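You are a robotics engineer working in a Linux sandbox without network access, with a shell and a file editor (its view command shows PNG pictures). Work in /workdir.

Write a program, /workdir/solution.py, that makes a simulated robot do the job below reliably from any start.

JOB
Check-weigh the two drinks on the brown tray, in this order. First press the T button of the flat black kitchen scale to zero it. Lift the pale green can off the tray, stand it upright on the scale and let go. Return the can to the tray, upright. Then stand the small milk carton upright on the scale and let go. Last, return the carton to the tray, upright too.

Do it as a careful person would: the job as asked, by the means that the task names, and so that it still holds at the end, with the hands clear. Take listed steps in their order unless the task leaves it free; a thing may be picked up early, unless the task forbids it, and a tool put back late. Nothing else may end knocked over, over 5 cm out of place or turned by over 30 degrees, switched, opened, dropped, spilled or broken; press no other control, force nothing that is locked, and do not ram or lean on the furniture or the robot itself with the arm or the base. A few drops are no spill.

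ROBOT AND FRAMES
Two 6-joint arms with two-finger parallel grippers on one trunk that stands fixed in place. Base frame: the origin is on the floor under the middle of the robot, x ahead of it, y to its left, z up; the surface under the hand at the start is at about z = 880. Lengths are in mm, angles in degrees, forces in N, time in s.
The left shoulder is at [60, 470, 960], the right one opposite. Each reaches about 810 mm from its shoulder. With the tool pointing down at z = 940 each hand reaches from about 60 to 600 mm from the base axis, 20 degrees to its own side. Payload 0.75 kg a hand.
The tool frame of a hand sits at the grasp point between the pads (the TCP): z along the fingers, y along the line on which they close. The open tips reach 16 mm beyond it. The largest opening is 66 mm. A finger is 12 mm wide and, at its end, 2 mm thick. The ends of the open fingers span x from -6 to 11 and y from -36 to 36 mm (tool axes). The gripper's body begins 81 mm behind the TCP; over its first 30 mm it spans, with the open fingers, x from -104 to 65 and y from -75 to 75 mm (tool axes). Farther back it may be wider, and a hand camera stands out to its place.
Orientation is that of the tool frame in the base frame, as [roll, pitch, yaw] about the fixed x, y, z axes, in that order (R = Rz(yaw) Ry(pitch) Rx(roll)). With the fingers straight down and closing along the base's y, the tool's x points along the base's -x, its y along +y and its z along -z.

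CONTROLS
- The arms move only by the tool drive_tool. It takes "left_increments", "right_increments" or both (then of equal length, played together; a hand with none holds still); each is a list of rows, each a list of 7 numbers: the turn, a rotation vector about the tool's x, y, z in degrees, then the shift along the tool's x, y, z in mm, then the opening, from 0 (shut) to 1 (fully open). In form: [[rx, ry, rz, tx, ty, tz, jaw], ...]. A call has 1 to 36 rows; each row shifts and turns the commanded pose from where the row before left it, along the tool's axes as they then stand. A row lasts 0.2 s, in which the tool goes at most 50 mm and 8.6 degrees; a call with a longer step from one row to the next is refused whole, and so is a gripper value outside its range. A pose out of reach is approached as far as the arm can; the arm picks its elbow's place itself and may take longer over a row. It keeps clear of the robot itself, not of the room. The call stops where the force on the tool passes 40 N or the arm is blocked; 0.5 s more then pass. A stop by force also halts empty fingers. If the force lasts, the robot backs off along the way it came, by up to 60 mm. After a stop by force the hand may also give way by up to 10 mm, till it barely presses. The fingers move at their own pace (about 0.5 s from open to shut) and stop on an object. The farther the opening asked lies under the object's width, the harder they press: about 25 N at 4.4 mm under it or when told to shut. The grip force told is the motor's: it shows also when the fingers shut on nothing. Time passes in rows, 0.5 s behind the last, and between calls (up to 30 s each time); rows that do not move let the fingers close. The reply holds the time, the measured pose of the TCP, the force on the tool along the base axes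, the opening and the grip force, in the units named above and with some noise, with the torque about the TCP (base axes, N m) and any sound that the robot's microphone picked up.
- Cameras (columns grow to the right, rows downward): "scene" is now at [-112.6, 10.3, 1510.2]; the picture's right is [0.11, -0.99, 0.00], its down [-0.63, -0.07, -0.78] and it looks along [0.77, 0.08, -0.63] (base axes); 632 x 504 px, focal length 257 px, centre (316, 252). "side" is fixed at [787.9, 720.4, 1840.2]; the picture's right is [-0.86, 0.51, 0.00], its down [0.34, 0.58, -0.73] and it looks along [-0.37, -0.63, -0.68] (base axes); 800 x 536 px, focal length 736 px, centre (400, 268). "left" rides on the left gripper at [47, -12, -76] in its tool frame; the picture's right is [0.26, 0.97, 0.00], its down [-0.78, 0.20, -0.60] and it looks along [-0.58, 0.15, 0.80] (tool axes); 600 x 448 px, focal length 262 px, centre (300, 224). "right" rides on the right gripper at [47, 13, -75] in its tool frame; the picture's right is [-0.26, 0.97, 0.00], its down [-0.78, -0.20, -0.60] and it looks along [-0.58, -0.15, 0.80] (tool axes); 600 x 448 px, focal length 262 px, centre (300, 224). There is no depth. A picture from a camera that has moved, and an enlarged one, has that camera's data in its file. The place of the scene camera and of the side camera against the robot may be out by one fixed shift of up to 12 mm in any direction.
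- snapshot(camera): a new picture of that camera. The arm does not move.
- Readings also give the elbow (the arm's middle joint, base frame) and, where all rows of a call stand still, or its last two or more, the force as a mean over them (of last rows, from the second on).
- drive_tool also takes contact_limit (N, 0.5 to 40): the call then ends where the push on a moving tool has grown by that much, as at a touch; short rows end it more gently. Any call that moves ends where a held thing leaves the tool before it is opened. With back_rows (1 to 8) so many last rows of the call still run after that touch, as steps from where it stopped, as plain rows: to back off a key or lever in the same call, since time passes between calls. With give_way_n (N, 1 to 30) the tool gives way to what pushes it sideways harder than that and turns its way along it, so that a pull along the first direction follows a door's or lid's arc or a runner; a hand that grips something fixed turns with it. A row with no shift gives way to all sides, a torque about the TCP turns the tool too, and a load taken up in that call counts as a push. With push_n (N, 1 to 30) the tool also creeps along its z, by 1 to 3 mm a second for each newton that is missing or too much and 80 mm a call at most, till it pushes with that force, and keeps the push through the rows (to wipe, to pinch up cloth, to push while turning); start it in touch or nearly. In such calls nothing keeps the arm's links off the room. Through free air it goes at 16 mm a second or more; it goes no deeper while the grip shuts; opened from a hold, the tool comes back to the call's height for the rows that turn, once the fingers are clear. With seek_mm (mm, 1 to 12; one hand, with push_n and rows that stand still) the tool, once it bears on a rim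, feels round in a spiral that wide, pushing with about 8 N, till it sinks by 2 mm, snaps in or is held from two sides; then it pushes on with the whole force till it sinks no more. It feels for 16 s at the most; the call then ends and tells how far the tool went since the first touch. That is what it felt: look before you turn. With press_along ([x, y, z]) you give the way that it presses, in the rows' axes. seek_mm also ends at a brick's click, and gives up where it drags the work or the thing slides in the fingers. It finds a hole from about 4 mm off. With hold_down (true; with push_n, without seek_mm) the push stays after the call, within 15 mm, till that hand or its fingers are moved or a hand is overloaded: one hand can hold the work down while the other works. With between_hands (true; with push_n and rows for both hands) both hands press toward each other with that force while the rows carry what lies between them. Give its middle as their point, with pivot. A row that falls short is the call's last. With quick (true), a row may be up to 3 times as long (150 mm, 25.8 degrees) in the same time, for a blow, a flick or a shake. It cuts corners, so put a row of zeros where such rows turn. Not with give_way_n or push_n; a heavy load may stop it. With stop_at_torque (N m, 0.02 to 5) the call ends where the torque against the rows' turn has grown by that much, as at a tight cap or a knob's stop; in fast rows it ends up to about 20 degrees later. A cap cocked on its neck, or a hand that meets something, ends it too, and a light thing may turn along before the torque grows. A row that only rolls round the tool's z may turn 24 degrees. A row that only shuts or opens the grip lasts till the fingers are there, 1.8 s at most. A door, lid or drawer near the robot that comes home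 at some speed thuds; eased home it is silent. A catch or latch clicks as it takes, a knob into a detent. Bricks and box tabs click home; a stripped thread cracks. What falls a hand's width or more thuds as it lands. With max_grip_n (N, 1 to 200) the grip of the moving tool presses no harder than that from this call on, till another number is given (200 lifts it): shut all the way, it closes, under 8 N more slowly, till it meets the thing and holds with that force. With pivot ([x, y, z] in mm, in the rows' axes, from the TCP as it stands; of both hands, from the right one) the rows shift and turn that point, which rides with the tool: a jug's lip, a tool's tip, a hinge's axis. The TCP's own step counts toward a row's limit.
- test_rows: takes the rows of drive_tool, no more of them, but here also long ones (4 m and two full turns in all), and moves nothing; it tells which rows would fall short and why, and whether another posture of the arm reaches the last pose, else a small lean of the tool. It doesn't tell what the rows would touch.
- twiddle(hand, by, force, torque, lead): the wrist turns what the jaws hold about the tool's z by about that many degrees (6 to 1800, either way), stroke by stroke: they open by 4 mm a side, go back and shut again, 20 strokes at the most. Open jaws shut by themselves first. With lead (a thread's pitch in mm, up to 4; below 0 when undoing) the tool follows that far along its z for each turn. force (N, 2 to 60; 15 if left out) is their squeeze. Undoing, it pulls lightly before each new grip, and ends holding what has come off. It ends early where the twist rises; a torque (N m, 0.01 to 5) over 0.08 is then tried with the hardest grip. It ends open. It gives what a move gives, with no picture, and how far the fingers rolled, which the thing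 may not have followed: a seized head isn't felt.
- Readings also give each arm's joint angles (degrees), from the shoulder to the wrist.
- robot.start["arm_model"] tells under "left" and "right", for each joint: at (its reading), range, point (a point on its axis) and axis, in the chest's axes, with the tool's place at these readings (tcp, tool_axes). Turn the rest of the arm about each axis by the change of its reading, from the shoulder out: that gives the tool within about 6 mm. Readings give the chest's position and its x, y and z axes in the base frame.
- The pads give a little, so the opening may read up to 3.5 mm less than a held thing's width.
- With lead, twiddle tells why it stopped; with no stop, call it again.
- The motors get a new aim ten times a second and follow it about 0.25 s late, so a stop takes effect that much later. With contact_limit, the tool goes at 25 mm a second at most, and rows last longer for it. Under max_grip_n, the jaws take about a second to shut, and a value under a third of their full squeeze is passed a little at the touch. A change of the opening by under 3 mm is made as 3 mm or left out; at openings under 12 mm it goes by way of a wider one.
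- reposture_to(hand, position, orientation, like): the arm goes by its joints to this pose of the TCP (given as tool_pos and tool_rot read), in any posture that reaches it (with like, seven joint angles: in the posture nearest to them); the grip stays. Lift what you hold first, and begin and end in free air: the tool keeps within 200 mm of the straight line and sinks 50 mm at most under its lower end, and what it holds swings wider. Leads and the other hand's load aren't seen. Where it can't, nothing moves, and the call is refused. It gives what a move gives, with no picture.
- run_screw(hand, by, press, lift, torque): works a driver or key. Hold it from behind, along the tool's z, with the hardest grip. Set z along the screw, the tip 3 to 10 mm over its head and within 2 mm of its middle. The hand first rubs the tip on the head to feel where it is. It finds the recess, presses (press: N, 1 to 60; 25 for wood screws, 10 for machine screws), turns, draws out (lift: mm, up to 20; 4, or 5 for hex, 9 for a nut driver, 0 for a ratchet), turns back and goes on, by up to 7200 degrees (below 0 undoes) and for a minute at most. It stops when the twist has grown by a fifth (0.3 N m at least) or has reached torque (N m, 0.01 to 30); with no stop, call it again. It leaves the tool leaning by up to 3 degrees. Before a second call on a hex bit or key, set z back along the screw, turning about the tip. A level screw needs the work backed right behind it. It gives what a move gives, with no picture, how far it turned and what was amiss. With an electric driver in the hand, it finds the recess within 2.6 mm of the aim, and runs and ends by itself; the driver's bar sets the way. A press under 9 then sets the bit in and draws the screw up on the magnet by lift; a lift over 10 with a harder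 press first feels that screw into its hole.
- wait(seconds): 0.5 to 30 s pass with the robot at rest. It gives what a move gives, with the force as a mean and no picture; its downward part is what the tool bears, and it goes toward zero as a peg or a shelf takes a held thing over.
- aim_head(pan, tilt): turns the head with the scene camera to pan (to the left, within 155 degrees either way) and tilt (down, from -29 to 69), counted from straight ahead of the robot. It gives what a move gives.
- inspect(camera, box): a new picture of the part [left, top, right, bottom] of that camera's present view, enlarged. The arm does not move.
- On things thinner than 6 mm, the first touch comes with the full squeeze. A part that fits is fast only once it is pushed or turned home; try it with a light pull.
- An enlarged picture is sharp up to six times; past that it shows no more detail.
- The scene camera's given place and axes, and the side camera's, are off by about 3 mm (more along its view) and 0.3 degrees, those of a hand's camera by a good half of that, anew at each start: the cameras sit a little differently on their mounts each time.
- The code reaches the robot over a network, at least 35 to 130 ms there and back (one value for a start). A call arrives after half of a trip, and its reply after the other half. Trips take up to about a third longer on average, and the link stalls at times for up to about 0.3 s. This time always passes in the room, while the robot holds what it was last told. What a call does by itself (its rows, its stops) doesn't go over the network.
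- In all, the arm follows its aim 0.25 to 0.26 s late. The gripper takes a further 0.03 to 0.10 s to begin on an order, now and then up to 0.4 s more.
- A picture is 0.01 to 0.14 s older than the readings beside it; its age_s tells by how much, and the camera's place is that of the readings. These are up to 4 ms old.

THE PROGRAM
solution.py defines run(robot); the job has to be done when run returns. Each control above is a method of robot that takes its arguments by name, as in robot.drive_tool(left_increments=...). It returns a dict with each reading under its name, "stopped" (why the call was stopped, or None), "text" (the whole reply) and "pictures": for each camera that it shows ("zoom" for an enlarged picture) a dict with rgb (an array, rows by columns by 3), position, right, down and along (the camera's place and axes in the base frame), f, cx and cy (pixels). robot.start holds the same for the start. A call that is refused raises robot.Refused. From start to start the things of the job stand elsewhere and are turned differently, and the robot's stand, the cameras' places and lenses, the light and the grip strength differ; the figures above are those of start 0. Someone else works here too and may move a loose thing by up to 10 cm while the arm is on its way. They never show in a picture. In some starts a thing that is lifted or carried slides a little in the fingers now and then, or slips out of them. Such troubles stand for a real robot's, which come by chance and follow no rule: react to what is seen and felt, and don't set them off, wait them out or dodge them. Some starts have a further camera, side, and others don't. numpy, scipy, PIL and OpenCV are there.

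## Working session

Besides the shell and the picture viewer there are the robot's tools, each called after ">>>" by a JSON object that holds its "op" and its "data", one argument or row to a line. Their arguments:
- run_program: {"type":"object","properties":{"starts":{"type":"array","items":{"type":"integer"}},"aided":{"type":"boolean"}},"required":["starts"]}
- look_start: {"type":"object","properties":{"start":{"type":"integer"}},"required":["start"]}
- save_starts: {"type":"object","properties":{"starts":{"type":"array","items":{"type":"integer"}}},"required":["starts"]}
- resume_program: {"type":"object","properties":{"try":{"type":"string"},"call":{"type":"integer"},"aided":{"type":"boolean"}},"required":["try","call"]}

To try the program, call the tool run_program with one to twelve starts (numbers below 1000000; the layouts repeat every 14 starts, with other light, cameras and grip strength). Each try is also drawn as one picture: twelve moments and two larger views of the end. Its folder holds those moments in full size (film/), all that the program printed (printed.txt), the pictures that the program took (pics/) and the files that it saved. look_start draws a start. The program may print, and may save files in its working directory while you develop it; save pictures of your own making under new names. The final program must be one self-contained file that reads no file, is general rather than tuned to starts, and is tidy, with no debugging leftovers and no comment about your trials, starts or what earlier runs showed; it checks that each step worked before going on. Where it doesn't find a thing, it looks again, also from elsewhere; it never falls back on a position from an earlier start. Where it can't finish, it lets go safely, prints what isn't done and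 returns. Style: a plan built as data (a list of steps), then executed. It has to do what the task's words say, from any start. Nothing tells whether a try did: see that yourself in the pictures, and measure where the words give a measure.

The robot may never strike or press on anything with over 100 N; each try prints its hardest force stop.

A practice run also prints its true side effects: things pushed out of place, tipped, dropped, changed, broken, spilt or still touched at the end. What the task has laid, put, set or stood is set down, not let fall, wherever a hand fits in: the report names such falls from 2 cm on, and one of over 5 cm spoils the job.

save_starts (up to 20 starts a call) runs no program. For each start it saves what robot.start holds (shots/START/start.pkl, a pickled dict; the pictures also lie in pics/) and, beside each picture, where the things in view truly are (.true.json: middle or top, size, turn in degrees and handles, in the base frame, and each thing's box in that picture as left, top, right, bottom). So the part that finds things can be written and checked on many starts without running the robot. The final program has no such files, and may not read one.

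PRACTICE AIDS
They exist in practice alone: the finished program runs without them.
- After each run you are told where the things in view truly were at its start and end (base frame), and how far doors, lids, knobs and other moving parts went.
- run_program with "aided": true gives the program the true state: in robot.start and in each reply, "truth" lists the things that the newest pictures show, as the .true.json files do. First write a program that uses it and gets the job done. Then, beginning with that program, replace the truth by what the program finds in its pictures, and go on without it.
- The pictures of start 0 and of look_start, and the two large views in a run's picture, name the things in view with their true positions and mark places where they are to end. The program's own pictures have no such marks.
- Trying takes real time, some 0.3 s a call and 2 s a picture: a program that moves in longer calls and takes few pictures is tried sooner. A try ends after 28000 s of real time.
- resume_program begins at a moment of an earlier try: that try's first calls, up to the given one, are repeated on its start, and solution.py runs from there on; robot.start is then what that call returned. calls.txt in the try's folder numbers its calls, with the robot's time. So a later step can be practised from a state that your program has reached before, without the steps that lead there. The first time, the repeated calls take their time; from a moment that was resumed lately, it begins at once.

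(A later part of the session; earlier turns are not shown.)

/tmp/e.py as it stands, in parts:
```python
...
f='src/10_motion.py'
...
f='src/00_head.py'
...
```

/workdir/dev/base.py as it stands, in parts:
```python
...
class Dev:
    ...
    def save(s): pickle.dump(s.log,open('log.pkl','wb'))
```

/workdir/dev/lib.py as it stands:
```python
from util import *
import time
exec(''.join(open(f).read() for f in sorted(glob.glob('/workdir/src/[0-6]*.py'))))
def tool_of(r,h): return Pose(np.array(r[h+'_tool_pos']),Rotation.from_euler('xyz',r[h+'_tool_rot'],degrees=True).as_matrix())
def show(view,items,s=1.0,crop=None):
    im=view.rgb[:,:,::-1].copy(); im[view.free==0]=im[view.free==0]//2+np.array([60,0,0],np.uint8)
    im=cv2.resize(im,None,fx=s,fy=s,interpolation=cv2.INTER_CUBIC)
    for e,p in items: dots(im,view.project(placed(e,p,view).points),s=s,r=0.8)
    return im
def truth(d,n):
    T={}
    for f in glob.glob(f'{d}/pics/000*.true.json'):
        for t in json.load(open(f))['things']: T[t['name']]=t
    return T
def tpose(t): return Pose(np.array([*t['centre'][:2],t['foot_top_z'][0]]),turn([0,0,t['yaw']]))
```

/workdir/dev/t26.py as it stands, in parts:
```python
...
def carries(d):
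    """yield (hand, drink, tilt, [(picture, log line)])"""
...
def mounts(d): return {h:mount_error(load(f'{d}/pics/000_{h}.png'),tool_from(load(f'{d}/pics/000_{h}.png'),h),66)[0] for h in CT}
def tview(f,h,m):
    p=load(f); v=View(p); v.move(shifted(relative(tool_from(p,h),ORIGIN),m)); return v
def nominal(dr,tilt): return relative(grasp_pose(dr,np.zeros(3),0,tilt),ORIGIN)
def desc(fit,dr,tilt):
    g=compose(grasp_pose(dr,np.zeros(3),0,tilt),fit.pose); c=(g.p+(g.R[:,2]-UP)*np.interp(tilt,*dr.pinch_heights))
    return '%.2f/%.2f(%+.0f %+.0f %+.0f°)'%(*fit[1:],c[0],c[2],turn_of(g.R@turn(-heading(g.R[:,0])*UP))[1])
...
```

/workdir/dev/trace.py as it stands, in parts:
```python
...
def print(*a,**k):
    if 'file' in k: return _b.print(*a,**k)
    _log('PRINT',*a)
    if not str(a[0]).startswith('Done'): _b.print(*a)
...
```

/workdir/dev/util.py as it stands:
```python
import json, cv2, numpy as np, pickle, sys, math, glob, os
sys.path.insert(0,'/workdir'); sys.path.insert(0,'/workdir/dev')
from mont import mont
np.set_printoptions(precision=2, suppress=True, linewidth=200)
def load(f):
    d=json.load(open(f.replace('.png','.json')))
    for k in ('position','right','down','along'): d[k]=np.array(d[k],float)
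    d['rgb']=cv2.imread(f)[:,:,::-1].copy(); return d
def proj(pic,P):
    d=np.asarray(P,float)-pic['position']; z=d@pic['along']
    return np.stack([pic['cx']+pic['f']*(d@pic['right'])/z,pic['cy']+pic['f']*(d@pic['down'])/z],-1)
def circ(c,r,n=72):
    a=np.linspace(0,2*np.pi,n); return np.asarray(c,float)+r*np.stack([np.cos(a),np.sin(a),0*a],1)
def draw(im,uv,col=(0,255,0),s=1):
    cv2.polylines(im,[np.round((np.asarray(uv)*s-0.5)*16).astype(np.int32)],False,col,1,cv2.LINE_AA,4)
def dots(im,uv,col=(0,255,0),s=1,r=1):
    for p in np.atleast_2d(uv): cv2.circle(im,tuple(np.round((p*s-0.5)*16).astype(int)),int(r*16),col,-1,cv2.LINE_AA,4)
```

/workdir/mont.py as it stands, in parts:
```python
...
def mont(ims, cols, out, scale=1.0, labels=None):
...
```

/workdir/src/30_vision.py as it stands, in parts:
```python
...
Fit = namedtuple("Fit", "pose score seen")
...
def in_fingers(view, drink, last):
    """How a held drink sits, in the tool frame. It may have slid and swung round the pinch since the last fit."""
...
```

View /workdir/runs/025_start2/film.png

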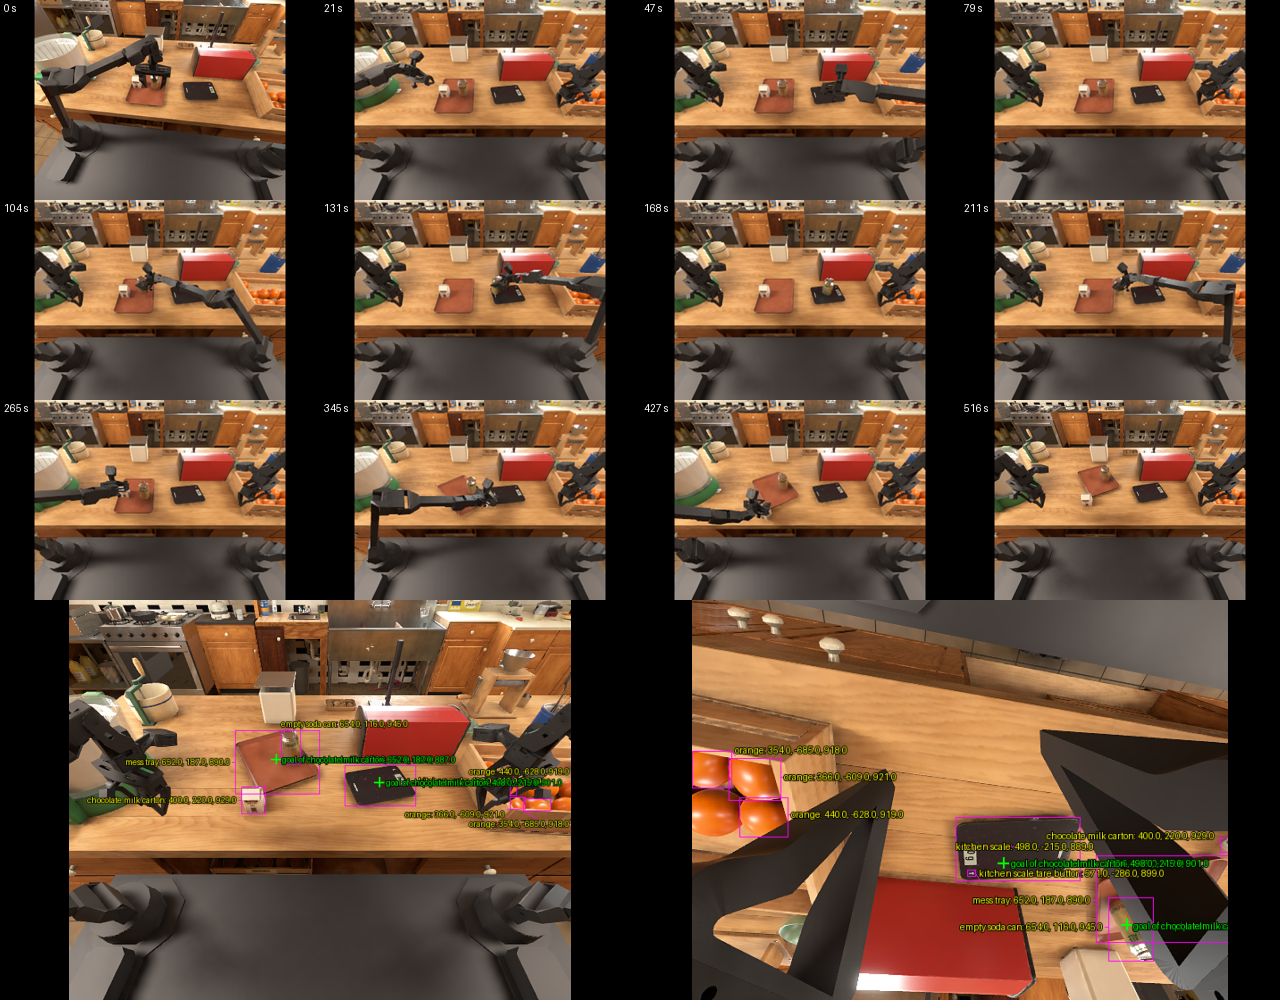

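```bash
cd /workdir && grep -v "follow\|sink" runs/025_start2/trace.txt | cut -c1-260 | awk 'NR>14' | grep -v "same fit" | head -90
```

```text
   61 #40   sight right scale 0.78 0.22 vs exp [ 0.5  0.3 -0.1] yaw 8.5 
   68 #44    !! drive_tool heard: click
   80 #51 survey tray [482. 171.] 0 0.62/1.00 | scale [ 479. -198.] 8 0.72/1.00 | carton [483. 253.] 1 0.62/1.00 true [480. 250. 884.] yaw -90 tilt 0 | can [484. 121.] 0 0.64/1.00 true [480. 120. 884.] yaw -90 tilt 0
   80 #51 PRINT Done: press the T button.
   80 #51 take can right az 66 68
   85 #53   sight right can 0.60 0.79 vs exp [-4.2 -4.6  3.5] yaw 0.5 
   88 #55   sight right can 0.71 0.55 vs exp [ 2.3  1.3 -1.2] yaw 0.3 ('off', array([-0.7,  0.1, -0.1,  1.2, -2. ,  4.8, -9.8, -2.3,  2.3]))
   92 #57   sight right can 0.74 0.48 vs exp [0.4 0.8 0. ] yaw 0.3 
   92 #57   trim [-55.3   0.1 -24.2] [-0.   0.3 -0.1] [ 51.  52.   0.  36.  31.  31. -40.]
   98 #59   jaws right 0.5 9 -> 57.7 7.4 at [0.9 0.1 4.3] [-0.2  0.4 -0.2]
   98 #60    inhand can grasp fit 0.57 low 884 lean 0 held 884 | true low 885 tilt 0 w 57.7 7.4 f [-10. -10.  -0.] xy [483. 119.] firm
  100 #64   glance False tray [482. 170.] 0 0.62/1.00 | scale [ 479. -198.] 8 0.72/1.00 | carton [483. 253.] 1 0.61/1.00 true [480. 250. 884.] yaw -90 tilt 0 | can [484. 121.] 0 0.64/1.00 true [481. 120. 895.] yaw -90 tilt 1
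  140 #100   glance False tray [482. 171.] 0 0.62/1.00 | scale [ 479. -197.] 8 0.72/1.00 | carton [483. 253.] 1 0.62/1.00 true [480. 250. 884.] yaw -90 tilt 0 | can [484. 121.] 0 0.64/1.00 true [ 478. -190.  915.] yaw -85 tilt 0
  140 #100 set down [ 477.8 -189.6  898. ] az 72 tcp z 985.3 width 57.4 [  19.   16.    0.  105.   86.   50. -118.]
  155 #108   jaws right 1.0 200 -> 65.4 0.1 
  164 #112   jaws right 1.0 200 -> 65.4 0.0 
  168 #115     low can 0.18 1.00 [335.3  75.4 884. ]
  168 #115 survey tray [482. 171.] 0 0.62/1.00 | scale [ 479. -197.] 8 0.72/1.00 | carton [483. 253.] 1 0.62/1.00 true [480. 250. 884.] yaw -90 tilt 0 | can [ 484. -193.] 8 0.66/1.00 true [ 479. -190.  898.] yaw -85 tilt 0
  168 #115 PRINT Done: stand the can on the scale and let go.
  168 #115 take can right az 57 55
  173 #117   sight right can 0.58 0.79 vs exp [-4.5  1.2  1.8] yaw 8.1 
  176 #119   sight right can 0.72 0.62 vs exp [ 1.3 -0.4 -0. ] yaw 8.0 ('off', array([-0.6,  0.2, -0.1,  1.2, -2. ,  4.9, -8.6, -2.7,  2.5]))
  178 #121   sight right can 0.77 0.58 vs exp [-0.2  0.2 -0.1] yaw 8.0 
  178 #121   trim [-48.4   0.5 -34. ] [-0.3  0.2 -0.4] [ 25.   8.   0. 101.  53.  35. -75.]
  185 #123   jaws right 0.5 9 -> 58.0 7.9 at [-1.3 -0.1 -0. ] [-0.2 -0.1 -0.3]
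  185 #124    inhand can grasp fit 0.54 low 898 lean -0 held 898 | true low 898 tilt 0 w 58.0 7.9 f [4. 2. 0.] xy [ 480. -192.] firm
  189 #129   glance False tray [482. 170.] 0 0.62/1.00 | scale [ 479. -197.] 8 0.72/1.00 | carton [483. 253.] 1 0.62/1.00 true [480. 250. 884.] yaw -90 tilt 0 | can [ 484. -193.] 8 0.66/1.00 true [ 481. -188.  912.] yaw -85 tilt 0
  224 #161   glance False tray [482. 170.] 0 0.62/1.00 | scale [ 479. -197.] 8 0.72/1.00 | carton [483. 253.] 1 0.62/1.00 true [480. 250. 884.] yaw -90 tilt 0 | can [ 484. -193.] 8 0.66/1.00 true [450. 108. 906.] yaw -86 tilt 1
  224 #161 set down [453.  104.4 884. ] az 56 tcp z 963.7 width 58.0 [56. 48.  0. 46.  0. 33. -7.]
  243 #171   jaws right 1.0 200 -> 65.7 0.1 
  257 #178     low can 0.12 1.00 [ 498.9 -167.5  898. ]
  257 #178 survey tray [482. 170.] 0 0.62/1.00 | scale [ 479. -198.] 8 0.72/1.00 | carton [483. 253.] 1 0.61/1.00 true [480. 250. 884.] yaw -90 tilt 0 | can [453. 108.] 0 0.64/1.00 true [449. 107. 884.] yaw -87 tilt 0
  257 #178 PRINT Done: return the can to the tray.
  257 #178 take carton left az 1 62
  262 #180   sight left carton 0.67 0.74 vs exp [-0.2 -0.   1.5] yaw 0.6 
  265 #182   sight left carton 0.66 0.55 vs exp [-1.9  0.4  0.1] yaw -2.2 ('off', array([ 0.2,  0. , -0. ,  1.5, -0.2, -0.2, -2.7, -0.8,  1.5]))
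  268 #184   sight left carton 0.62 0.56 vs exp [ 1.7  0.7 -0.6] yaw 0.2 
  268 #184   trim [-60.6  -0.4 -34.1] [2.1 0.1 1.1] [ 42.   0.   0. 122. -85.  34. 107.]
  274 #186   jaws left 0.5 14 -> 56.7 14.4 at [ 0.6 -0.4 -0.5] [ 0.3 -0.  -0.1]
  274 #187    inhand carton grasp fit 0.67 low 884 lean -0 held 884 | true low 884 tilt 0 w 56.7 14.4 f [ 0.  1. -0.] xy [483. 254.] firm
  279 #192   glance False tray [482. 171.] 0 0.62/1.00 | scale [ 479. -197.] 8 0.72/1.00 | carton [483. 253.] 1 0.61/1.00 true [480. 250. 912.] yaw -90 tilt 0 | can [453. 108.] 0 0.62/1.00 true [449. 107. 884.] yaw -87 tilt 0
  308 #220    inhand carton SHIFT fit 0.63 low 904 lean 3 held 904 | true low 905 tilt 1 w 56.7 14.4 f [ 2. -4. -5.] xy [282. 110.] firm
  308 #220   new route 19 [ 461.7 -175.7  898. ] tilt 65 upright 65
  312 #225   glance False tray [483. 171.] 0 0.62/1.00 | scale [ 479. -197.] 8 0.72/1.00 | carton [483. 253.] 1 0.61/1.00 true [277. 110. 912.] yaw -128 tilt 2 | can [453. 108.] 0 0.64/0.96 true [449. 107. 884.] yaw -87 tilt 0
  312 #225    INJECT carton [292.9  93.1 913. ]
  317 #227   jaws left 0.5 14 -> 55.2 13.3 at [ 191.  -153.3  -37.2] [34.1 -2.6 16.5]
  359 #262     low can 0.60 0.48 [510.5  63.  884. ]
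  359 #262   glance True tray [464. 134.] 37 0.62/1.00 | scale [ 502. -218.] 13 0.72/1.00 | carton [483. 253.] 1 0.61/1.00 true [ 414. -133.  897.] yaw -143 tilt 40 | can [453. 108.] 0 0.60/0.48 true [507.  62. 884.] yaw -49 tilt 0
  359 #262   new route 12 [410.8  11.5 884. ] tilt 65 upright 65
  359 #265     low can 0.58 0.46 [510.7  62.5 884. ]
  359 #265   glance True tray [495. 131.] 38 0.62/1.00 | scale [ 502. -219.] 13 0.72/1.00 | carton [483. 253.] 1 0.61/1.00 true [ 415. -133.  897.] yaw -143 tilt 40 | can [453. 108.] 0 0.58/0.46 true [507.  62. 884.] yaw -49 tilt 0
  359 #265   new route 33 [500.6 218.9 884. ] tilt 65 upright 65
  359 #268     low can 0.56 0.48 [511.8  62.4 884. ]
  359 #268   glance False tray [495. 131.] 38 0.62/1.00 | scale [ 502. -219.] 13 0.72/1.00 | carton [483. 253.] 1 0.61/1.00 true [ 415. -134.  898.] yaw -143 tilt 40 | can [453. 108.] 0 0.56/0.48 true [507.  62. 884.] yaw -49 tilt 0
  448 #332   glance False tray [495. 131.] 38 0.62/1.00 | scale [ 500. -218.] 13 0.72/1.00 | carton [483. 253.] 1 0.61/1.00 true [424. 220. 880.] yaw -89 tilt 31 | can [453. 108.] 0 0.56/0.48 true [651. 117. 884.] yaw -59 tilt 0
  448 #332 set down [500.6 218.9 884. ] az -6 tcp z 943.0 width 43.7 [  43.   10.    0.  120. -101.   34.  124.]
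  463 #339   jaws left 1.0 200 -> 65.7 0.0 
  476 #348     low carton 0.35 1.00 [724.7 128.8 884. ]
  476 #348     low carton 0.16 1.00 [ 466.9 -139.2  898. ]
  476 #348     low carton 0.24 1.00 [646.3 299.3 884. ]
  476 #348     low carton 0.16 1.00 [ 466.9 -139.2  898. ]
  476 #349     low carton 0.24 1.00 [384.5 149.3 880. ]
  476 #350     low carton 0.33 1.00 [730.5 129.6 880. ]
  476 #351     low carton 0.21 1.00 [ 467.4 -272.9  880. ]
  476 #352     low carton 0.37 1.00 [ 673.1 -206.5  880. ]
  476 #353 survey tray [655. 188.] 28 0.51/1.00 | scale [ 500. -218.] 13 0.72/1.00 | carton [403. 222.] 3 0.61/1.00 true [400. 220. 880.] yaw -88 tilt 0 | can [660. 118.] 28 0.58/1.00 true [654. 116. 884.] yaw -59 tilt 0
  516 #355 PRINT Stopped: no hand can bring the carton to the scale. Not done: stand the carton on the scale and let go; return the carton to the tray; check that both drinks stand on the tray.
```

```bash
cd /workdir && grep "inhand\|jaws\|INJECT\|new route" runs/025_start2/trace.txt | awk '$1>=300' | cut -c1-190 | head -60; ls runs/025_start2/pics | awk -F_ '$1>=222 && $1<=240' | head -30
```

```text
  300 #212    inhand carton same fit 0.66 low 911 lean 0 held 911 | true low 911 tilt 0 w 56.7 14.1 f [  6. -12.  -8.] xy [345. 153.] firm
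  302 #214    inhand carton same fit 0.64 low 913 lean 0 held 913 | true low 913 tilt 0 w 56.7 13.7 f [  6. -14.  -8.] xy [330. 142.] firm
  304 #216    inhand carton same fit 0.63 low 910 lean 0 held 910 | true low 911 tilt 0 w 56.7 13.9 f [  7. -14.  -7.] xy [312. 131.] firm
  306 #218    inhand carton same fit 0.65 low 912 lean 0 held 912 | true low 912 tilt 0 w 56.7 13.9 f [  2.  -9. -11.] xy [297. 119.] firm
  308 #220    inhand carton SHIFT fit 0.63 low 904 lean 3 held 904 | true low 905 tilt 1 w 56.7 14.4 f [ 2. -4. -5.] xy [282. 110.] firm
  308 #220   new route 19 [ 461.7 -175.7  898. ] tilt 65 upright 65
  312 #223    inhand carton same fit 0.63 low 914 lean 0 held 914 | true low 912 tilt 2 w 56.7 14.4 f [ 2. -1.  5.] xy [281. 109.] firm
  312 #225    INJECT carton [292.9  93.1 913. ]
  317 #227   jaws left 0.5 14 -> 55.2 13.3 at [ 191.  -153.3  -37.2] [34.1 -2.6 16.5]
  317 #228    inhand carton same fit 0.63 low 915 lean -0 held 915 | true low 882 tilt 16 w 55.2 13.3 f [-5. 12.  1.] xy [293.  91.] firm
  319 #230    inhand carton same fit 0.63 low 916 lean -0 held 916 | true low 884 tilt 15 w 54.9 12.6 f [-7. 13.  2.] xy [304.  75.] firm
  322 #232    inhand carton same fit 0.63 low 916 lean -0 held 916 | true low 884 tilt 15 w 54.9 12.5 f [-6. 12.  6.] xy [315.  59.] firm
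  325 #234    inhand carton same fit 0.63 low 916 lean -1 held 916 | true low 886 tilt 14 w 54.9 12.4 f [-5.  8.  5.] xy [328.  42.] firm
  327 #236    inhand carton same fit 0.63 low 916 lean -1 held 916 | true low 892 tilt 16 w 54.9 11.5 f [-6. 12.  6.] xy [336.  27.] firm
  330 #238    inhand carton same fit 0.63 low 916 lean -0 held 916 | true low 892 tilt 19 w 54.6 11.7 f [-8. 13.  6.] xy [347.   9.] firm
  332 #240    inhand carton same fit 0.63 low 915 lean -1 held 915 | true low 891 tilt 19 w 54.6 11.9 f [-8. 14.  8.] xy [357.  -9.] firm
  335 #242    inhand carton same fit 0.63 low 915 lean -1 held 915 | true low 891 tilt 19 w 54.6 11.4 f [-9. 14.  8.] xy [368. -24.] firm
  338 #244    inhand carton same fit 0.63 low 915 lean -1 held 915 | true low 891 tilt 19 w 54.9 11.8 f [-9. 14.  8.] xy [381. -41.] firm
  340 #246    inhand carton same fit 0.63 low 914 lean -0 held 914 | true low 890 tilt 19 w 54.9 11.5 f [-9. 14.  8.] xy [390. -56.] firm
  343 #248    inhand carton same fit 0.63 low 913 lean -0 held 913 | true low 889 tilt 20 w 54.9 12.0 f [-8. 13.  9.] xy [401. -75.] firm
  345 #250    inhand carton same fit 0.63 low 912 lean -0 held 912 | true low 888 tilt 19 w 54.9 12.4 f [-10.  14.   8.] xy [410. -91.] firm
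  348 #252    inhand carton same fit 0.63 low 912 lean -0 held 912 | true low 888 tilt 20 w 54.6 12.0 f [-12.  16.   8.] xy [ 419. -108.] firm
  351 #254    inhand carton same fit 0.63 low 912 lean -0 held 912 | true low 889 tilt 29 w 52.7 13.1 f [-10.  18.   6.] xy [ 433. -124.] firm
  353 #256    inhand carton same fit 0.63 low 910 lean -0 held 910 | true low 891 tilt 39 w 50.5 13.4 f [-6. 14.  8.] xy [ 446. -139.] firm
  356 #258    inhand carton same fit 0.63 low 910 lean 0 held 910 | true low 892 tilt 40 w 50.2 12.0 f [-11.  26.   4.] xy [ 450. -159.] firm
  359 #260    inhand carton same fit 0.63 low 916 lean -0 held 916 | true low 897 tilt 40 w 50.2 11.7 f [-14.  25.   5.] xy [ 458. -178.] firm
  359 #262   new route 12 [410.8  11.5 884. ] tilt 65 upright 65
  359 #263    inhand carton same fit 0.63 low 916 lean -0 held 916 | true low 897 tilt 40 w 50.2 11.7 f [-14.  25.   5.] xy [ 458. -178.] firm
  359 #265   new route 33 [500.6 218.9 884. ] tilt 65 upright 65
  359 #266    inhand carton same fit 0.63 low 916 lean -0 held 916 | true low 898 tilt 40 w 50.2 11.7 f [-14.  25.   5.] xy [ 458. -178.] firm
  367 #270    inhand carton same fit 0.63 low 913 lean 0 held 913 | true low 890 tilt 32 w 49.6 13.9 f [ 13. -27.  -7.] xy [ 449. -161.] firm
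  370 #272    inhand carton same fit 0.63 low 913 lean 0 held 913 | true low 887 tilt 20 w 49.0 11.9 f [ 10. -25.  -8.] xy [ 445. -141.] firm
  372 #274    inhand carton same fit 0.63 low 911 lean 0 held 911 | true low 884 tilt 5 w 48.7 12.7 f [  9. -18. -11.] xy [ 435. -123.] firm
  375 #276    inhand carton same fit 0.63 low 914 lean -0 held 914 | true low 880 tilt 10 w 46.8 11.4 f [ 10. -20.  -8.] xy [ 429. -108.] firm
  378 #278    inhand carton same fit 0.63 low 917 lean -0 held 917 | true low 880 tilt 15 w 44.3 13.5 f [ 10. -17.  -8.] xy [421. -92.] firm
  381 #280    inhand carton same fit 0.63 low 918 lean -0 held 918 | true low 880 tilt 15 w 43.4 12.0 f [  9. -18.  -4.] xy [413. -74.] firm
  383 #282    inhand carton same fit 0.63 low 917 lean -1 held 917 | true low 880 tilt 16 w 43.4 12.4 f [  9. -18.  -3.] xy [406. -58.] firm
  386 #284    inhand carton same fit 0.63 low 918 lean -0 held 918 | true low 880 tilt 16 w 43.4 12.2 f [  9. -16.  -2.] xy [400. -39.] firm
  389 #286    inhand carton same fit 0.63 low 917 lean -0 held 917 | true low 880 tilt 16 w 43.4 11.9 f [  8. -15.   1.] xy [392. -20.] firm
  391 #288    inhand carton same fit 0.63 low 917 lean -0 held 917 | true low 880 tilt 18 w 43.7 12.5 f [  8. -16.   3.] xy [384.  -4.] firm
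  394 #290    inhand carton same fit 0.63 low 917 lean -0 held 917 | true low 880 tilt 18 w 43.4 12.5 f [  9. -15.   3.] xy [378.  14.] firm
  397 #292    inhand carton same fit 0.63 low 917 lean -1 held 917 | true low 880 tilt 19 w 43.4 12.3 f [  7. -12.   8.] xy [370.  33.] firm
  400 #294    inhand carton same fit 0.63 low 917 lean -1 held 917 | true low 880 tilt 19 w 43.4 12.6 f [  7. -13.   7.] xy [365.  50.] firm
  403 #296    inhand carton same fit 0.63 low 917 lean -1 held 917 | true low 880 tilt 19 w 43.4 13.0 f [  8. -15.  10.] xy [359.  67.] firm
  406 #298    inhand carton same fit 0.63 low 916 lean -1 held 916 | true low 880 tilt 20 w 43.7 12.4 f [ 10. -14.  11.] xy [351.  86.] firm
  408 #300    inhand carton same fit 0.63 low 916 lean -1 held 916 | true low 880 tilt 21 w 43.7 12.6 f [  6. -12.  10.] xy [344. 104.] firm
  411 #302    inhand carton same fit 0.63 low 916 lean -1 held 916 | true low 880 tilt 21 w 43.7 12.7 f [  8. -16.  15.] xy [336. 122.] firm
  413 #304    inhand carton same fit 0.63 low 916 lean -1 held 916 | true low 880 tilt 21 w 43.7 13.2 f [ 10. -17.  16.] xy [330. 137.] firm
  416 #306    inhand carton same fit 0.63 low 916 lean -1 held 916 | true low 880 tilt 21 w 43.7 12.3 f [  9. -15.  13.] xy [323. 156.] firm
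  419 #308    inhand carton same fit 0.63 low 917 lean -1 held 917 | true low 880 tilt 22 w 43.7 12.8 f [ 11. -17.  15.] xy [316. 173.] firm
  422 #310    inhand carton same fit 0.63 low 917 lean -1 held 917 | true low 880 tilt 22 w 43.7 12.9 f [ 12. -18.  18.] xy [308. 190.] firm
  424 #312    inhand carton same fit 0.63 low 917 lean -1 held 917 | true low 880 tilt 13 w 43.7 12.8 f [-8.  5.  6.] xy [326. 189.] firm
  427 #314    inhand carton same fit 0.63 low 912 lean 0 held 912 | true low 880 tilt 1 w 43.4 12.5 f [-8.  7.  3.] xy [346. 199.] firm
  430 #316    inhand carton same fit 0.63 low 912 lean 0 held 912 | true low 880 tilt 2 w 43.4 12.1 f [-10.   9.   2.] xy [364. 200.] firm
  433 #318    inhand carton same fit 0.63 low 914 lean 0 held 914 | true low 880 tilt 5 w 43.4 12.4 f [-10.   6.   4.] xy [384. 203.] firm
  435 #320    inhand carton same fit 0.63 low 916 lean -0 held 916 | true low 880 tilt 14 w 43.4 12.0 f [-8.  7.  7.] xy [402. 202.] firm
  438 #322    inhand carton same fit 0.63 low 914 lean -0 held 914 | true low 880 tilt 25 w 43.7 12.8 f [-10.   4.   6.] xy [424. 207.] firm
  441 #324    inhand carton same fit 0.63 low 912 lean 0 held 912 | true low 880 tilt 31 w 43.7 11.7 f [-11.   9.   7.] xy [441. 211.] firm
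  443 #326    inhand carton same fit 0.63 low 911 lean 0 held 911 | true low 880 tilt 31 w 43.7 11.9 f [-12.   9.   6.] xy [461. 212.] firm
  446 #328    inhand carton same fit 0.63 low 912 lean 0 held 912 | true low 880 tilt 31 w 43.7 11.9 f [-13.   8.   5.] xy [480. 215.] firm
223_left.json
223_left.png
224_zoom.json
224_zoom.png
225_zoom.json
225_zoom.png
227_left.json
227_left.png
229_left.json
229_left.png
231_left.json
231_left.png
233_left.json
233_left.png
235_left.json
235_left.png
237_left.json
237_left.png
```

```bash
cd /workdir && python3 -c "
from PIL import Image
ims=[Image.open(f'runs/025_start2/pics/{n}_left.png').resize((450,336)) for n in (222,227,235) if __import__('os').path.exists(f'runs/025_start2/pics/{n}_left.png')]
M=Image.new('RGB',(450*len(ims),336))
for i,m in enumerate(ims): M.paste(m,(450*i,0))
M.save('v/a.png')"; ls runs/025_start2/pics | grep left.png | tr '\n' ' ' | cut -c1-900; echo; for d in runs/023_* runs/024_*; do echo -n "$d: "; for s in can carton; do grep "inhand $s" $d/trace.txt | awk '{for(i=1;i<=NF;i++) if($i=="fit") print $(i+1)}' | sort -n | head -1 | tr '\n' ' '; done; echo; done
```

```text
000_left.png 017_left.png 019_left.png 022_left.png 211_left.png 214_left.png 216_left.png 219_left.png 223_left.png 227_left.png 229_left.png 231_left.png 233_left.png 235_left.png 237_left.png 241_left.png 244_left.png 246_left.png 248_left.png 250_left.png 252_left.png 254_left.png 258_left.png 263_left.png 265_left.png 267_left.png 269_left.png 272_left.png 274_left.png 276_left.png 278_left.png 280_left.png 282_left.png 284_left.png 287_left.png 289_left.png 291_left.png 293_left.png 295_left.png 297_left.png 300_left.png 303_left.png 308_left.png 310_left.png 312_left.png 314_left.png 316_left.png 318_left.png 321_left.png 323_left.png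 325_left.png 327_left.png 329_left.png 331_left.png 333_left.png 335_left.png 338_left.png 340_left.png 342_left.png 344_left.png 346_left.png 348_left.png 350_left.png 352_left.png 355_left.png 357_left.png 359_left.png 361_left.png 363_left.png 365

runs/023_start200: 0.54 0.53 
runs/023_start201: 0.55 0.54 
runs/023_start202: 0.48 0.59 
runs/023_start203: 0.48 0.61 
runs/023_start204: 0.51 0.54 
runs/023_start205: 0.53 0.53 
runs/023_start206: 0.49 0.54 
runs/023_start207: 0.53 0.54 
runs/023_start208: 0.50 0.60 
runs/023_start209: 0.54 0.52 
runs/023_start210: 0.51 0.44 
runs/023_start211: 0.41 
runs/024_start211: 0.55 0.52 
runs/024_start212: 0.47 0.58 
runs/024_start213: 0.54 0.58 
runs/024_start214: 0.51 0.55 
runs/024_start215: 0.54 0.56 
runs/024_start216: 0.54 0.58 
runs/024_start217: 0.57 0.57 
runs/024_start218: 0.52 0.57 
runs/024_start219: 0.56 0.56 
runs/024_start220: 0.55 0.52 
runs/024_start221: 0.52 0.55 
runs/024_start222: 0.56 0.60 
```

View /workdir/v/a.png

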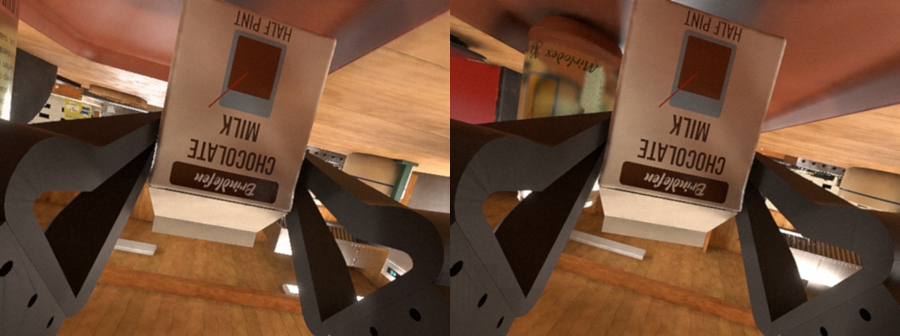

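```bash
cd /workdir && cat dev/t26.py; sed -n 220,232p runs/025_start2/calls.txt | cut -c1-160
```

```text
from lib import *
import lib,re
def cam_of(p): return Pose(np.array(p['position']),np.array([p[k] for k in('right','down','along')]).T)
def camtool(hand):
    st=pickle.load(open('/workdir/shots/0/start.pkl','rb')); return relative(tool_of(st,hand),cam_of(st['pictures'][hand]))
CT={h:camtool(h) for h in('left','right')}
def tool_from(p,h): c=cam_of(p); R=c.R@CT[h].R.T; return Pose(c.p-R@CT[h].p,R)
def carries(d):
    """yield (hand, drink, tilt, [(picture, log line)])"""
    pics={h:sorted(glob.glob(f'{d}/pics/*_{h}.png'))[1:] for h in('left','right')}; idx={'left':0,'right':0}; cur=None
    for l in open(d+'/trace.txt'):
        m=re.search(r'take (\w+) (\w+) az \S+ (\d+)',l)
        if m:
            if cur and cur[3]: yield cur
            cur=(m[2],{'can':Can,'carton':Carton}[m[1]],int(m[3]),[])
        m=re.search(r' sight (left|right)',l) or re.search(r'PRINT Trying again: the (left|right) hand does not see',l)
        if m: idx[m[1]]+=1
        if 'inhand' in l:
            h=cur[0]
            if 'REGRIP' in l: idx[h]+=1
            cur[3].append((pics[h][idx[h]],l)); idx[h]+=1
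    if cur and cur[3]: yield cur
def mounts(d): return {h:mount_error(load(f'{d}/pics/000_{h}.png'),tool_from(load(f'{d}/pics/000_{h}.png'),h),66)[0] for h in CT}
def tview(f,h,m):
    p=load(f); v=View(p); v.move(shifted(relative(tool_from(p,h),ORIGIN),m)); return v
def nominal(dr,tilt): return relative(grasp_pose(dr,np.zeros(3),0,tilt),ORIGIN)
def desc(fit,dr,tilt):
    g=compose(grasp_pose(dr,np.zeros(3),0,tilt),fit.pose); c=(g.p+(g.R[:,2]-UP)*np.interp(tilt,*dr.pinch_heights))
    return '%.2f/%.2f(%+.0f %+.0f %+.0f°)'%(*fit[1:],c[0],c[2],turn_of(g.R@turn(-heading(g.R[:,0])*UP))[1])
if __name__=='__main__':
    d=sys.argv[1]; M=mounts(d); h,dr,tilt,L=list(carries(d))[int(sys.argv[2])]; fit=Fit(nominal(dr,tilt),1,0.5); ims=[]
    for f,l in L:
        v=tview(f,h,M[h]); fit=in_fingers(v,dr,fit); print(f[-14:],desc(fit,dr,tilt),l[l.index('inhand'):][:95])
        ims.append(show(v,[(dr.edges,fit.pose)]))
    mont([ims[int(k)] for k in sys.argv[3:]],3,'v/a.png',0.9)
220 308.3 s snapshot
221 310.7 s drive_tool
222 312.3 s drive_tool
223 312.4 s snapshot
224 312.5 s inspect
225 312.7 s inspect
226 314.8 s drive_tool
227 316.8 s drive_tool
228 316.9 s snapshot
229 319.4 s drive_tool
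230 319.4 s snapshot
231 321.9 s drive_tool
232 322.0 s snapshot
```

```bash
cd /workdir && cat > dev/t30.py <<'E'
from t26 import *
d='runs/025_start2'; M=mounts(d); h='left'; dr=Carton; tilt=62
fit=Fit(nominal(dr,tilt),1,0.5); ims=[]
for n in (211,219,223,227,229,235):
    v=tview(f'{d}/pics/{n}_left.png',h,M[h]); f=in_fingers(v,dr,fit); print(n,desc(f,dr,tilt))
    if f.score>=0.4: fit=f
    ims.append(show(v,[(dr.edges,f.pose)]))
mont(ims,3,'v/a.png',0.7)
E
python3 dev/t30.py
```

```text
211 0.29/0.87(-18 -4 +25°)
219 0.67/0.97(+1 -0 -4°)
223 0.65/0.97(+1 -0 -4°)
227 0.64/0.97(+1 -0 -4°)
229 0.65/0.97(+1 -0 -4°)
235 0.66/0.97(+1 -0 -4°)
```

View /workdir/v/a.png

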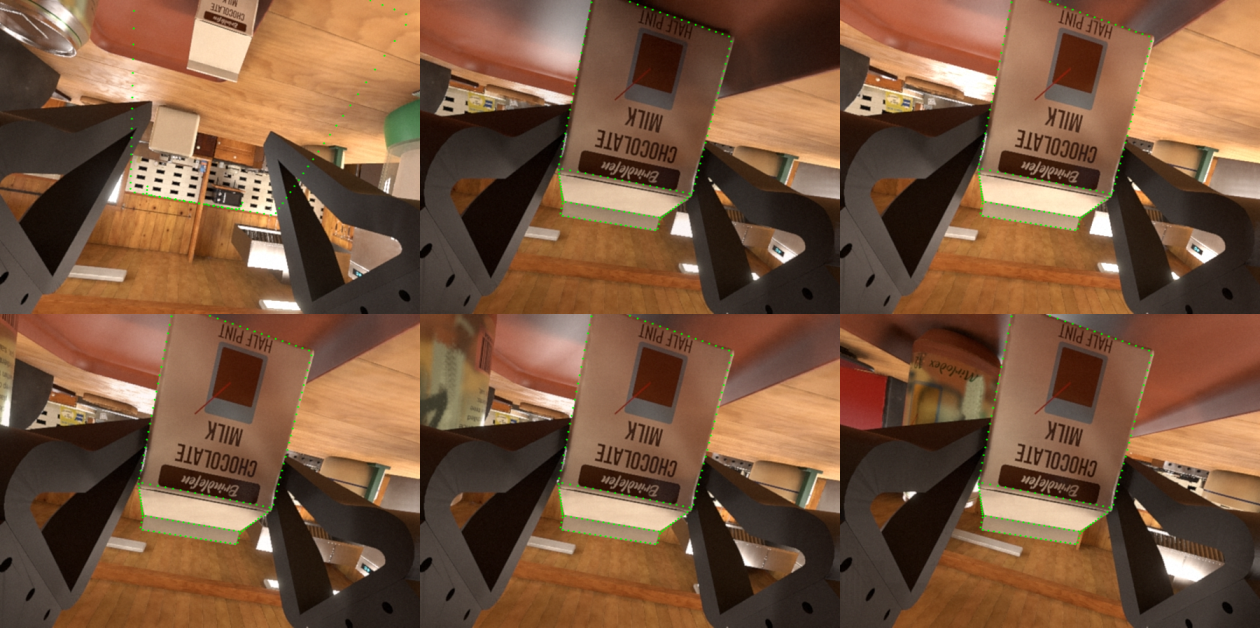

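```bash
cd /workdir && cat > dev/t30.py <<'E'
from t26 import *
d='runs/025_start2'; M=mounts(d); h,dr,tilt,L=list(carries(d))[-1]
fit=Fit(nominal(dr,tilt),1,0.5); ims=[]
k0=[i for i,(f,l) in enumerate(L) if '#228' in l][0]
for i,(p,l) in enumerate(L[:k0+4]):
    if 0<i<k0-2: continue
    v=tview(p,h,M[h]); f=in_fingers(v,dr,fit); print(p[-14:],desc(f,dr,tilt),l[l.index('inhand'):][:90])
    if f.score>=0.4: fit=f
    if i>=k0-2: ims.append(show(v,[(dr.edges,f.pose)]))
mont(ims,3,'v/a.png',0.7)
E
python3 dev/t30.py
```

```text
s/219_left.png 0.67/0.97(+1 -0 -4°) inhand carton grasp fit 0.67 low 884 lean -0 held 884 | true low 884 tilt 0 w 56.7 14.4 f 
s/254_left.png 0.63/0.93(+2 -6 -2°) inhand carton SHIFT fit 0.63 low 904 lean 3 held 904 | true low 905 tilt 1 w 56.7 14.4 f [
s/258_left.png 0.65/0.93(+2 -6 -2°) inhand carton same fit 0.63 low 914 lean 0 held 914 | true low 912 tilt 2 w 56.7 14.4 f [ 
s/263_left.png 0.16/0.91(-17 -2 +28°) inhand carton same fit 0.63 low 915 lean -0 held 915 | true low 882 tilt 16 w 55.2 13.3 f 
s/265_left.png 0.17/0.91(-16 -3 +29°) inhand carton same fit 0.63 low 916 lean -0 held 916 | true low 884 tilt 15 w 54.9 12.6 f 
s/267_left.png 0.14/0.88(-18 -4 +27°) inhand carton same fit 0.63 low 916 lean -0 held 916 | true low 884 tilt 15 w 54.9 12.5 f 
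s/269_left.png 0.14/0.93(-8 -4 +19°) inhand carton same fit 0.63 low 916 lean -1 held 916 | true low 886 tilt 14 w 54.9 12.4 f 
```

View /workdir/v/a.png

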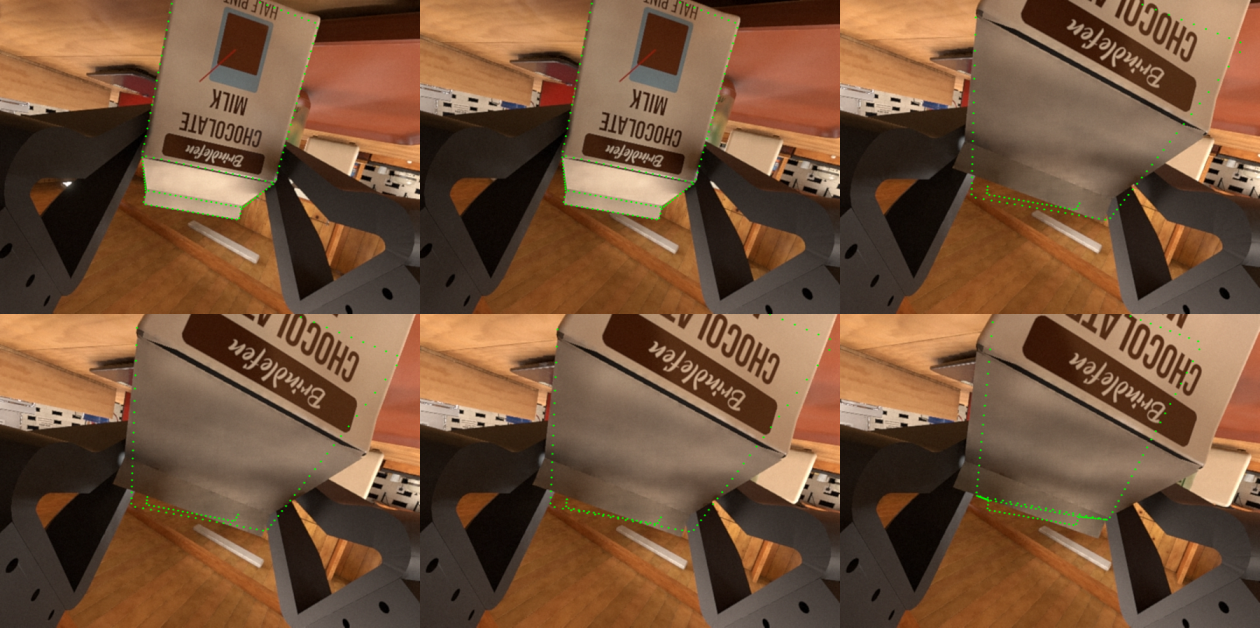

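```bash
cd /workdir && grep -H "SHIFT\|REGRIP" runs/02[234]_*/trace.txt | sed 's/runs\///; s/\/trace.txt//' | cut -c1-150 | head -60
```

```text
022_start104:   99 #63    inhand can SHIFT fit 0.51 low 893 lean -3 held 893 | true low 896 tilt 2 w 56.9 5.9 f [ 2. -1. -8.] xy [546. 126.] firm
022_start104:  394 #299    inhand carton SHIFT fit 0.59 low 906 lean 4 held 906 | true low 905 tilt 1 w 56.8 13.1 f [ 12. -20.  -9.] xy [ 423. -104.] 
022_start111:  206 #148    inhand can SHIFT fit 0.62 low 913 lean -4 held 913 | true low 913 tilt 0 w 58.9 7.7 f [-12. -13.  -2.] xy [489. -73.] firm
022_start111:  213 #156    inhand can SHIFT fit 0.60 low 911 lean 3 held 911 | true low 910 tilt 4 w 58.9 7.6 f [-1. -2.  2.] xy [488. -43.] firm
022_start113:  306 #225    inhand carton SHIFT fit 0.62 low 906 lean 2 held 906 | true low 908 tilt 1 w 56.8 15.2 f [-6.  9. -1.] xy [378.  21.] firm
022_start114:  119 #79    inhand can SHIFT fit 0.55 low 917 lean 16 held 917 | true low 910 tilt 3 w 55.8 7.9 f [12. 12. -7.] xy [471. -30.] firm
022_start114:  139 #97    inhand can SHIFT fit 0.76 low 923 lean 28 held 923 | true low 903 tilt 7 w 55.8 8.3 f [-17. -19.   2.] xy [476.  61.] firm
022_start116:  124 #85    inhand can SHIFT fit 0.58 low 913 lean 4 held 913 | true low 911 tilt 2 w 57.4 6.0 f [-6. 10.  3.] xy [433. -18.] firm
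022_start116:  139 #101    inhand can SHIFT fit 0.63 low 910 lean -6 held 910 | true low 909 tilt 6 w 57.4 6.0 f [-7. 20.  2.] xy [ 414. -130.] firm
022_start118:  322 #234    inhand carton SHIFT fit 0.64 low 907 lean 3 held 907 | true low 907 tilt 1 w 56.7 13.3 f [-6. 10. -1.] xy [362.  94.] firm
022_start118:  422 #312    inhand carton SHIFT fit 0.59 low 908 lean 2 held 908 | true low 908 tilt 2 w 56.7 12.3 f [ 11. -23.  -8.] xy [ 447. -105.] 
022_start118:  428 #319    inhand carton SHIFT fit 0.63 low 898 lean 3 held 898 | true low 898 tilt 3 w 56.7 12.9 f [ 11. -19.  -9.] xy [432. -89.] PO
022_start118:  436 #324    inhand carton REGRIP fit 0.64 low 897 lean -1 held 897 | true low 898 tilt 0 w 56.7 13.2 f [-1. -1.  0.] xy [433. -90.] fir
022_start82:  496 #367    inhand carton SHIFT fit 0.62 low 905 lean 5 held 905 | true low 905 tilt 2 w 56.8 12.7 f [  6. -15.  -8.] xy [339.  30.] fir
022_start82:  534 #405    inhand carton SHIFT fit 0.63 low 904 lean -1 held 904 | true low 902 tilt 1 w 56.8 13.2 f [-6. 11.  1.] xy [398. 228.] firm
023_start200:  233 #160    inhand can SHIFT fit 0.62 low 915 lean -11 held 915  w 57.5 6.4 f [  9. -19.  -3.] xy [411. -54.] firm
023_start200:  244 #170    inhand can SHIFT fit 0.64 low 904 lean 8 held 904  w 55.9 5.7 f [ 12. -20.  -0.] xy [416.  18.] firm
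023_start203:  266 #191    inhand carton SHIFT fit 0.66 low 884 lean 3 held 884  w 56.8 13.4 f [  5. -11.   0.] xy [406.  79.] POOR
023_start203:  273 #196    inhand carton REGRIP fit 0.66 low 883 lean 0 held 883  w 56.8 12.5 f [ 1. -3. -1.] xy [409.  81.] firm
023_start205:  424 #313    inhand carton SHIFT fit 0.60 low 897 lean -1 held 897  w 56.9 13.6 f [-5. -6. -0.] xy [ 395. -191.] POOR
023_start205:  432 #318    inhand carton REGRIP fit 0.57 low 898 lean -1 held 898  w 56.9 13.6 f [3. 4. 0.] xy [ 392. -191.] firm
023_start205:  437 #324    inhand carton SHIFT fit 0.59 low 908 lean -1 held 908  w 56.9 13.0 f [ -6. -12.  -3.] xy [ 390. -170.] firm
023_start206:  310 #225    inhand carton SHIFT fit 0.57 low 907 lean 1 held 907  w 56.8 13.2 f [-9. 16. -5.] xy [361.  -2.] firm
023_start207:  288 #210    inhand carton SHIFT fit 0.61 low 910 lean 1 held 910  w 56.9 12.1 f [  7. -13.  -4.] xy [350. 154.] firm
023_start207:  377 #281    inhand carton SHIFT fit 0.66 low 898 lean -1 held 898  w 56.9 15.0 f [ 10. -24.  -3.] xy [ 448. -122.] POOR
023_start207:  385 #286    inhand carton REGRIP fit 0.64 low 898 lean -0 held 898  w 56.9 12.4 f [  6. -13.   1.] xy [ 447. -120.] firm
023_start209:  270 #188    inhand carton SHIFT fit 0.65 low 884 lean 1 held 884  w 56.7 14.1 f [ -2.   4. -11.] xy [487. 151.] POOR
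023_start209:  278 #193    inhand carton REGRIP fit 0.52 low 882 lean -2 held 882  w 56.7 14.6 f [-3.  3.  0.] xy [489. 152.] firm
023_start211:  144 #96    inhand can SHIFT fit 0.42 low 904 lean 15 held 904  w 57.1 5.6 f [11. 12. -6.] xy [470. -41.] firm
023_start211:  150 #100    inhand can SHIFT fit 0.41 low 911 lean -2 held 911  w 57.1 5.8 f [16. 13. -4.] xy [472. -34.] POOR
023_start211:  155 #106    inhand can SHIFT fit 0.42 low 912 lean -1 held 912  w 57.1 5.3 f [-12. -12.   1.] xy [474. -17.] POOR
023_start211:  167 #119    inhand can SHIFT fit 0.67 low 903 lean 29 held 903  w 57.1 5.7 f [-17. -17.   1.] xy [476.  23.] POOR
023_start211:  173 #123    inhand can SHIFT fit 0.68 low 912 lean 32 held 912  w 57.1 5.6 f [16. 19. -5.] xy [469. -11.] POOR
024_start211:  287 #197    inhand carton SHIFT fit 0.60 low 897 lean -2 held 897  w 56.9 13.1 f [ 4. -2. -9.] xy [485. 248.] POOR
024_start211:  382 #270    inhand carton SHIFT fit 0.62 low 908 lean -1 held 908  w 56.9 12.8 f [-10.  12.  -2.] xy [354.  22.] firm
024_start216:  296 #214    inhand carton SHIFT fit 0.66 low 908 lean 2 held 908  w 56.8 12.6 f [ 10. -10. -10.] xy [362. 206.] firm
024_start219:  193 #134    inhand can SHIFT fit 0.56 low 901 lean -14 held 901  w 58.5 7.8 f [-6. -6.  1.] xy [ 432. -224.] firm
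```

```bash
cd /workdir && cat dev/t19.py; cat dev/lib.py | head -40
```

```text
from lib import *
from multiprocessing import Pool
N={Can:'empty soda can',Carton:'chocolate milk carton',Scale:'kitchen scale',Tray:'mess tray'}
class R0: pass
def setup(s):
    r=R0(); r.start=pickle.load(open(f'shots/{s}/start.pkl','rb')); L=Link(r); arms={h:Arm(L,h) for h in ('left','right')}
    T=truth(f'shots/{s}',0); P={k:tpose(T[n]) for k,n in N.items()}; P[Carton]=Pose(P[Carton].p,np.eye(3)); P[Tray]=Pose(P[Tray].p,turn([0,0,90*0 if abs(P[Tray].R[0,0])>.7 and 0 else 0])@P[Tray].R)
    return arms,P
def choose(arms,P,d,base,home):
    try: w,leg=next_carry(arms,P,d,base,home,[])
    except Trouble: return None,None,'X'
    return w,leg,'A' if w is not d else 'D' if inside(base,P[base],leg.route[-1].p)>30 else 'R'
def corners(sh,p): return hull_of(sh,p)
def one(args):
    s,what,seed=args; rng=np.random.default_rng(seed); arms,P=setup(s); home={d:P[d].p for d in (Can,Carton)}
    mv=[None]
    def move(sh):
        for _ in range(500):
            d=rng.uniform(50,100)*level(rng.uniform(0,360)); q=shifted(P[sh],d)
            if sh is Scale:
                rim=Scale.edges(np.array([0,0,1000.])).points@q.R.T+q.p
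                if inside(Tray,P[Tray],rim).max()>-5: continue
            else:
                o=other_than(sh); Q=dict(P); Q[sh]=q
                if inside(Tray,P[Tray],q.p)<45 or gap(Q[Can].p+20*UP,Carton,Q[Carton])<38: continue
            P[sh]=q; mv[0]=q.p[:2].round(); return
    out=''; t0=time.time()
    if what=='scale': move(Scale)
    for d,base in ((Can,Scale),(Can,Tray),(Carton,Scale),(Carton,Tray)):
        if base is Scale and what==d.name: move(d); out+='(%.0f)'%apart(P[Can].p,P[Carton].p)
        for k in range(4):
            w,leg,how=choose(arms,P,d,base,home[d]); out+=how
            if not leg: return s,what,mv[0],out,time.time()-t0
            e=leg.route[-1]; out+=f'{leg.grip.hand[0]}{leg.grip.tilt}' if what=='none' else ''
            P[w]=Pose(e.p,turn([0,0,e.azimuth-leg.grip.azimuth])@P[w].R)
            if how in 'Dd': break
        else: out+='X'
        out+=' '
    return s,what,mv[0],out,time.time()-t0
if __name__=='__main__':
    what=sys.argv[1]; n=int(sys.argv[2])
    with Pool(os.cpu_count()) as p: res=p.map(one,[(s,what,1000*s+k) for s in range(14) for k in range(n)],1)
    import collections
    for r in res:
        if what=='none' or any(c in r[3] for c in 'XAa'): print(*r[:4],'%.0fs'%r[4])
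    print(len(res),collections.Counter(c for r in res for c in r[3] if c in 'DdRrAaX'),'max t',max(r[4] for r in res))
from util import *
import time
exec(''.join(open(f).read() for f in sorted(glob.glob('/workdir/src/[0-6]*.py'))))
def tool_of(r,h): return Pose(np.array(r[h+'_tool_pos']),Rotation.from_euler('xyz',r[h+'_tool_rot'],degrees=True).as_matrix())
def show(view,items,s=1.0,crop=None):
    im=view.rgb[:,:,::-1].copy(); im[view.free==0]=im[view.free==0]//2+np.array([60,0,0],np.uint8)
    im=cv2.resize(im,None,fx=s,fy=s,interpolation=cv2.INTER_CUBIC)
    for e,p in items: dots(im,view.project(placed(e,p,view).points),s=s,r=0.8)
    return im
def truth(d,n):
    T={}
    for f in glob.glob(f'{d}/pics/000*.true.json'):
        for t in json.load(open(f))['things']: T[t['name']]=t
    return T
def tpose(t): return Pose(np.array([*t['centre'][:2],t['foot_top_z'][0]]),turn([0,0,t['yaw']]))
```

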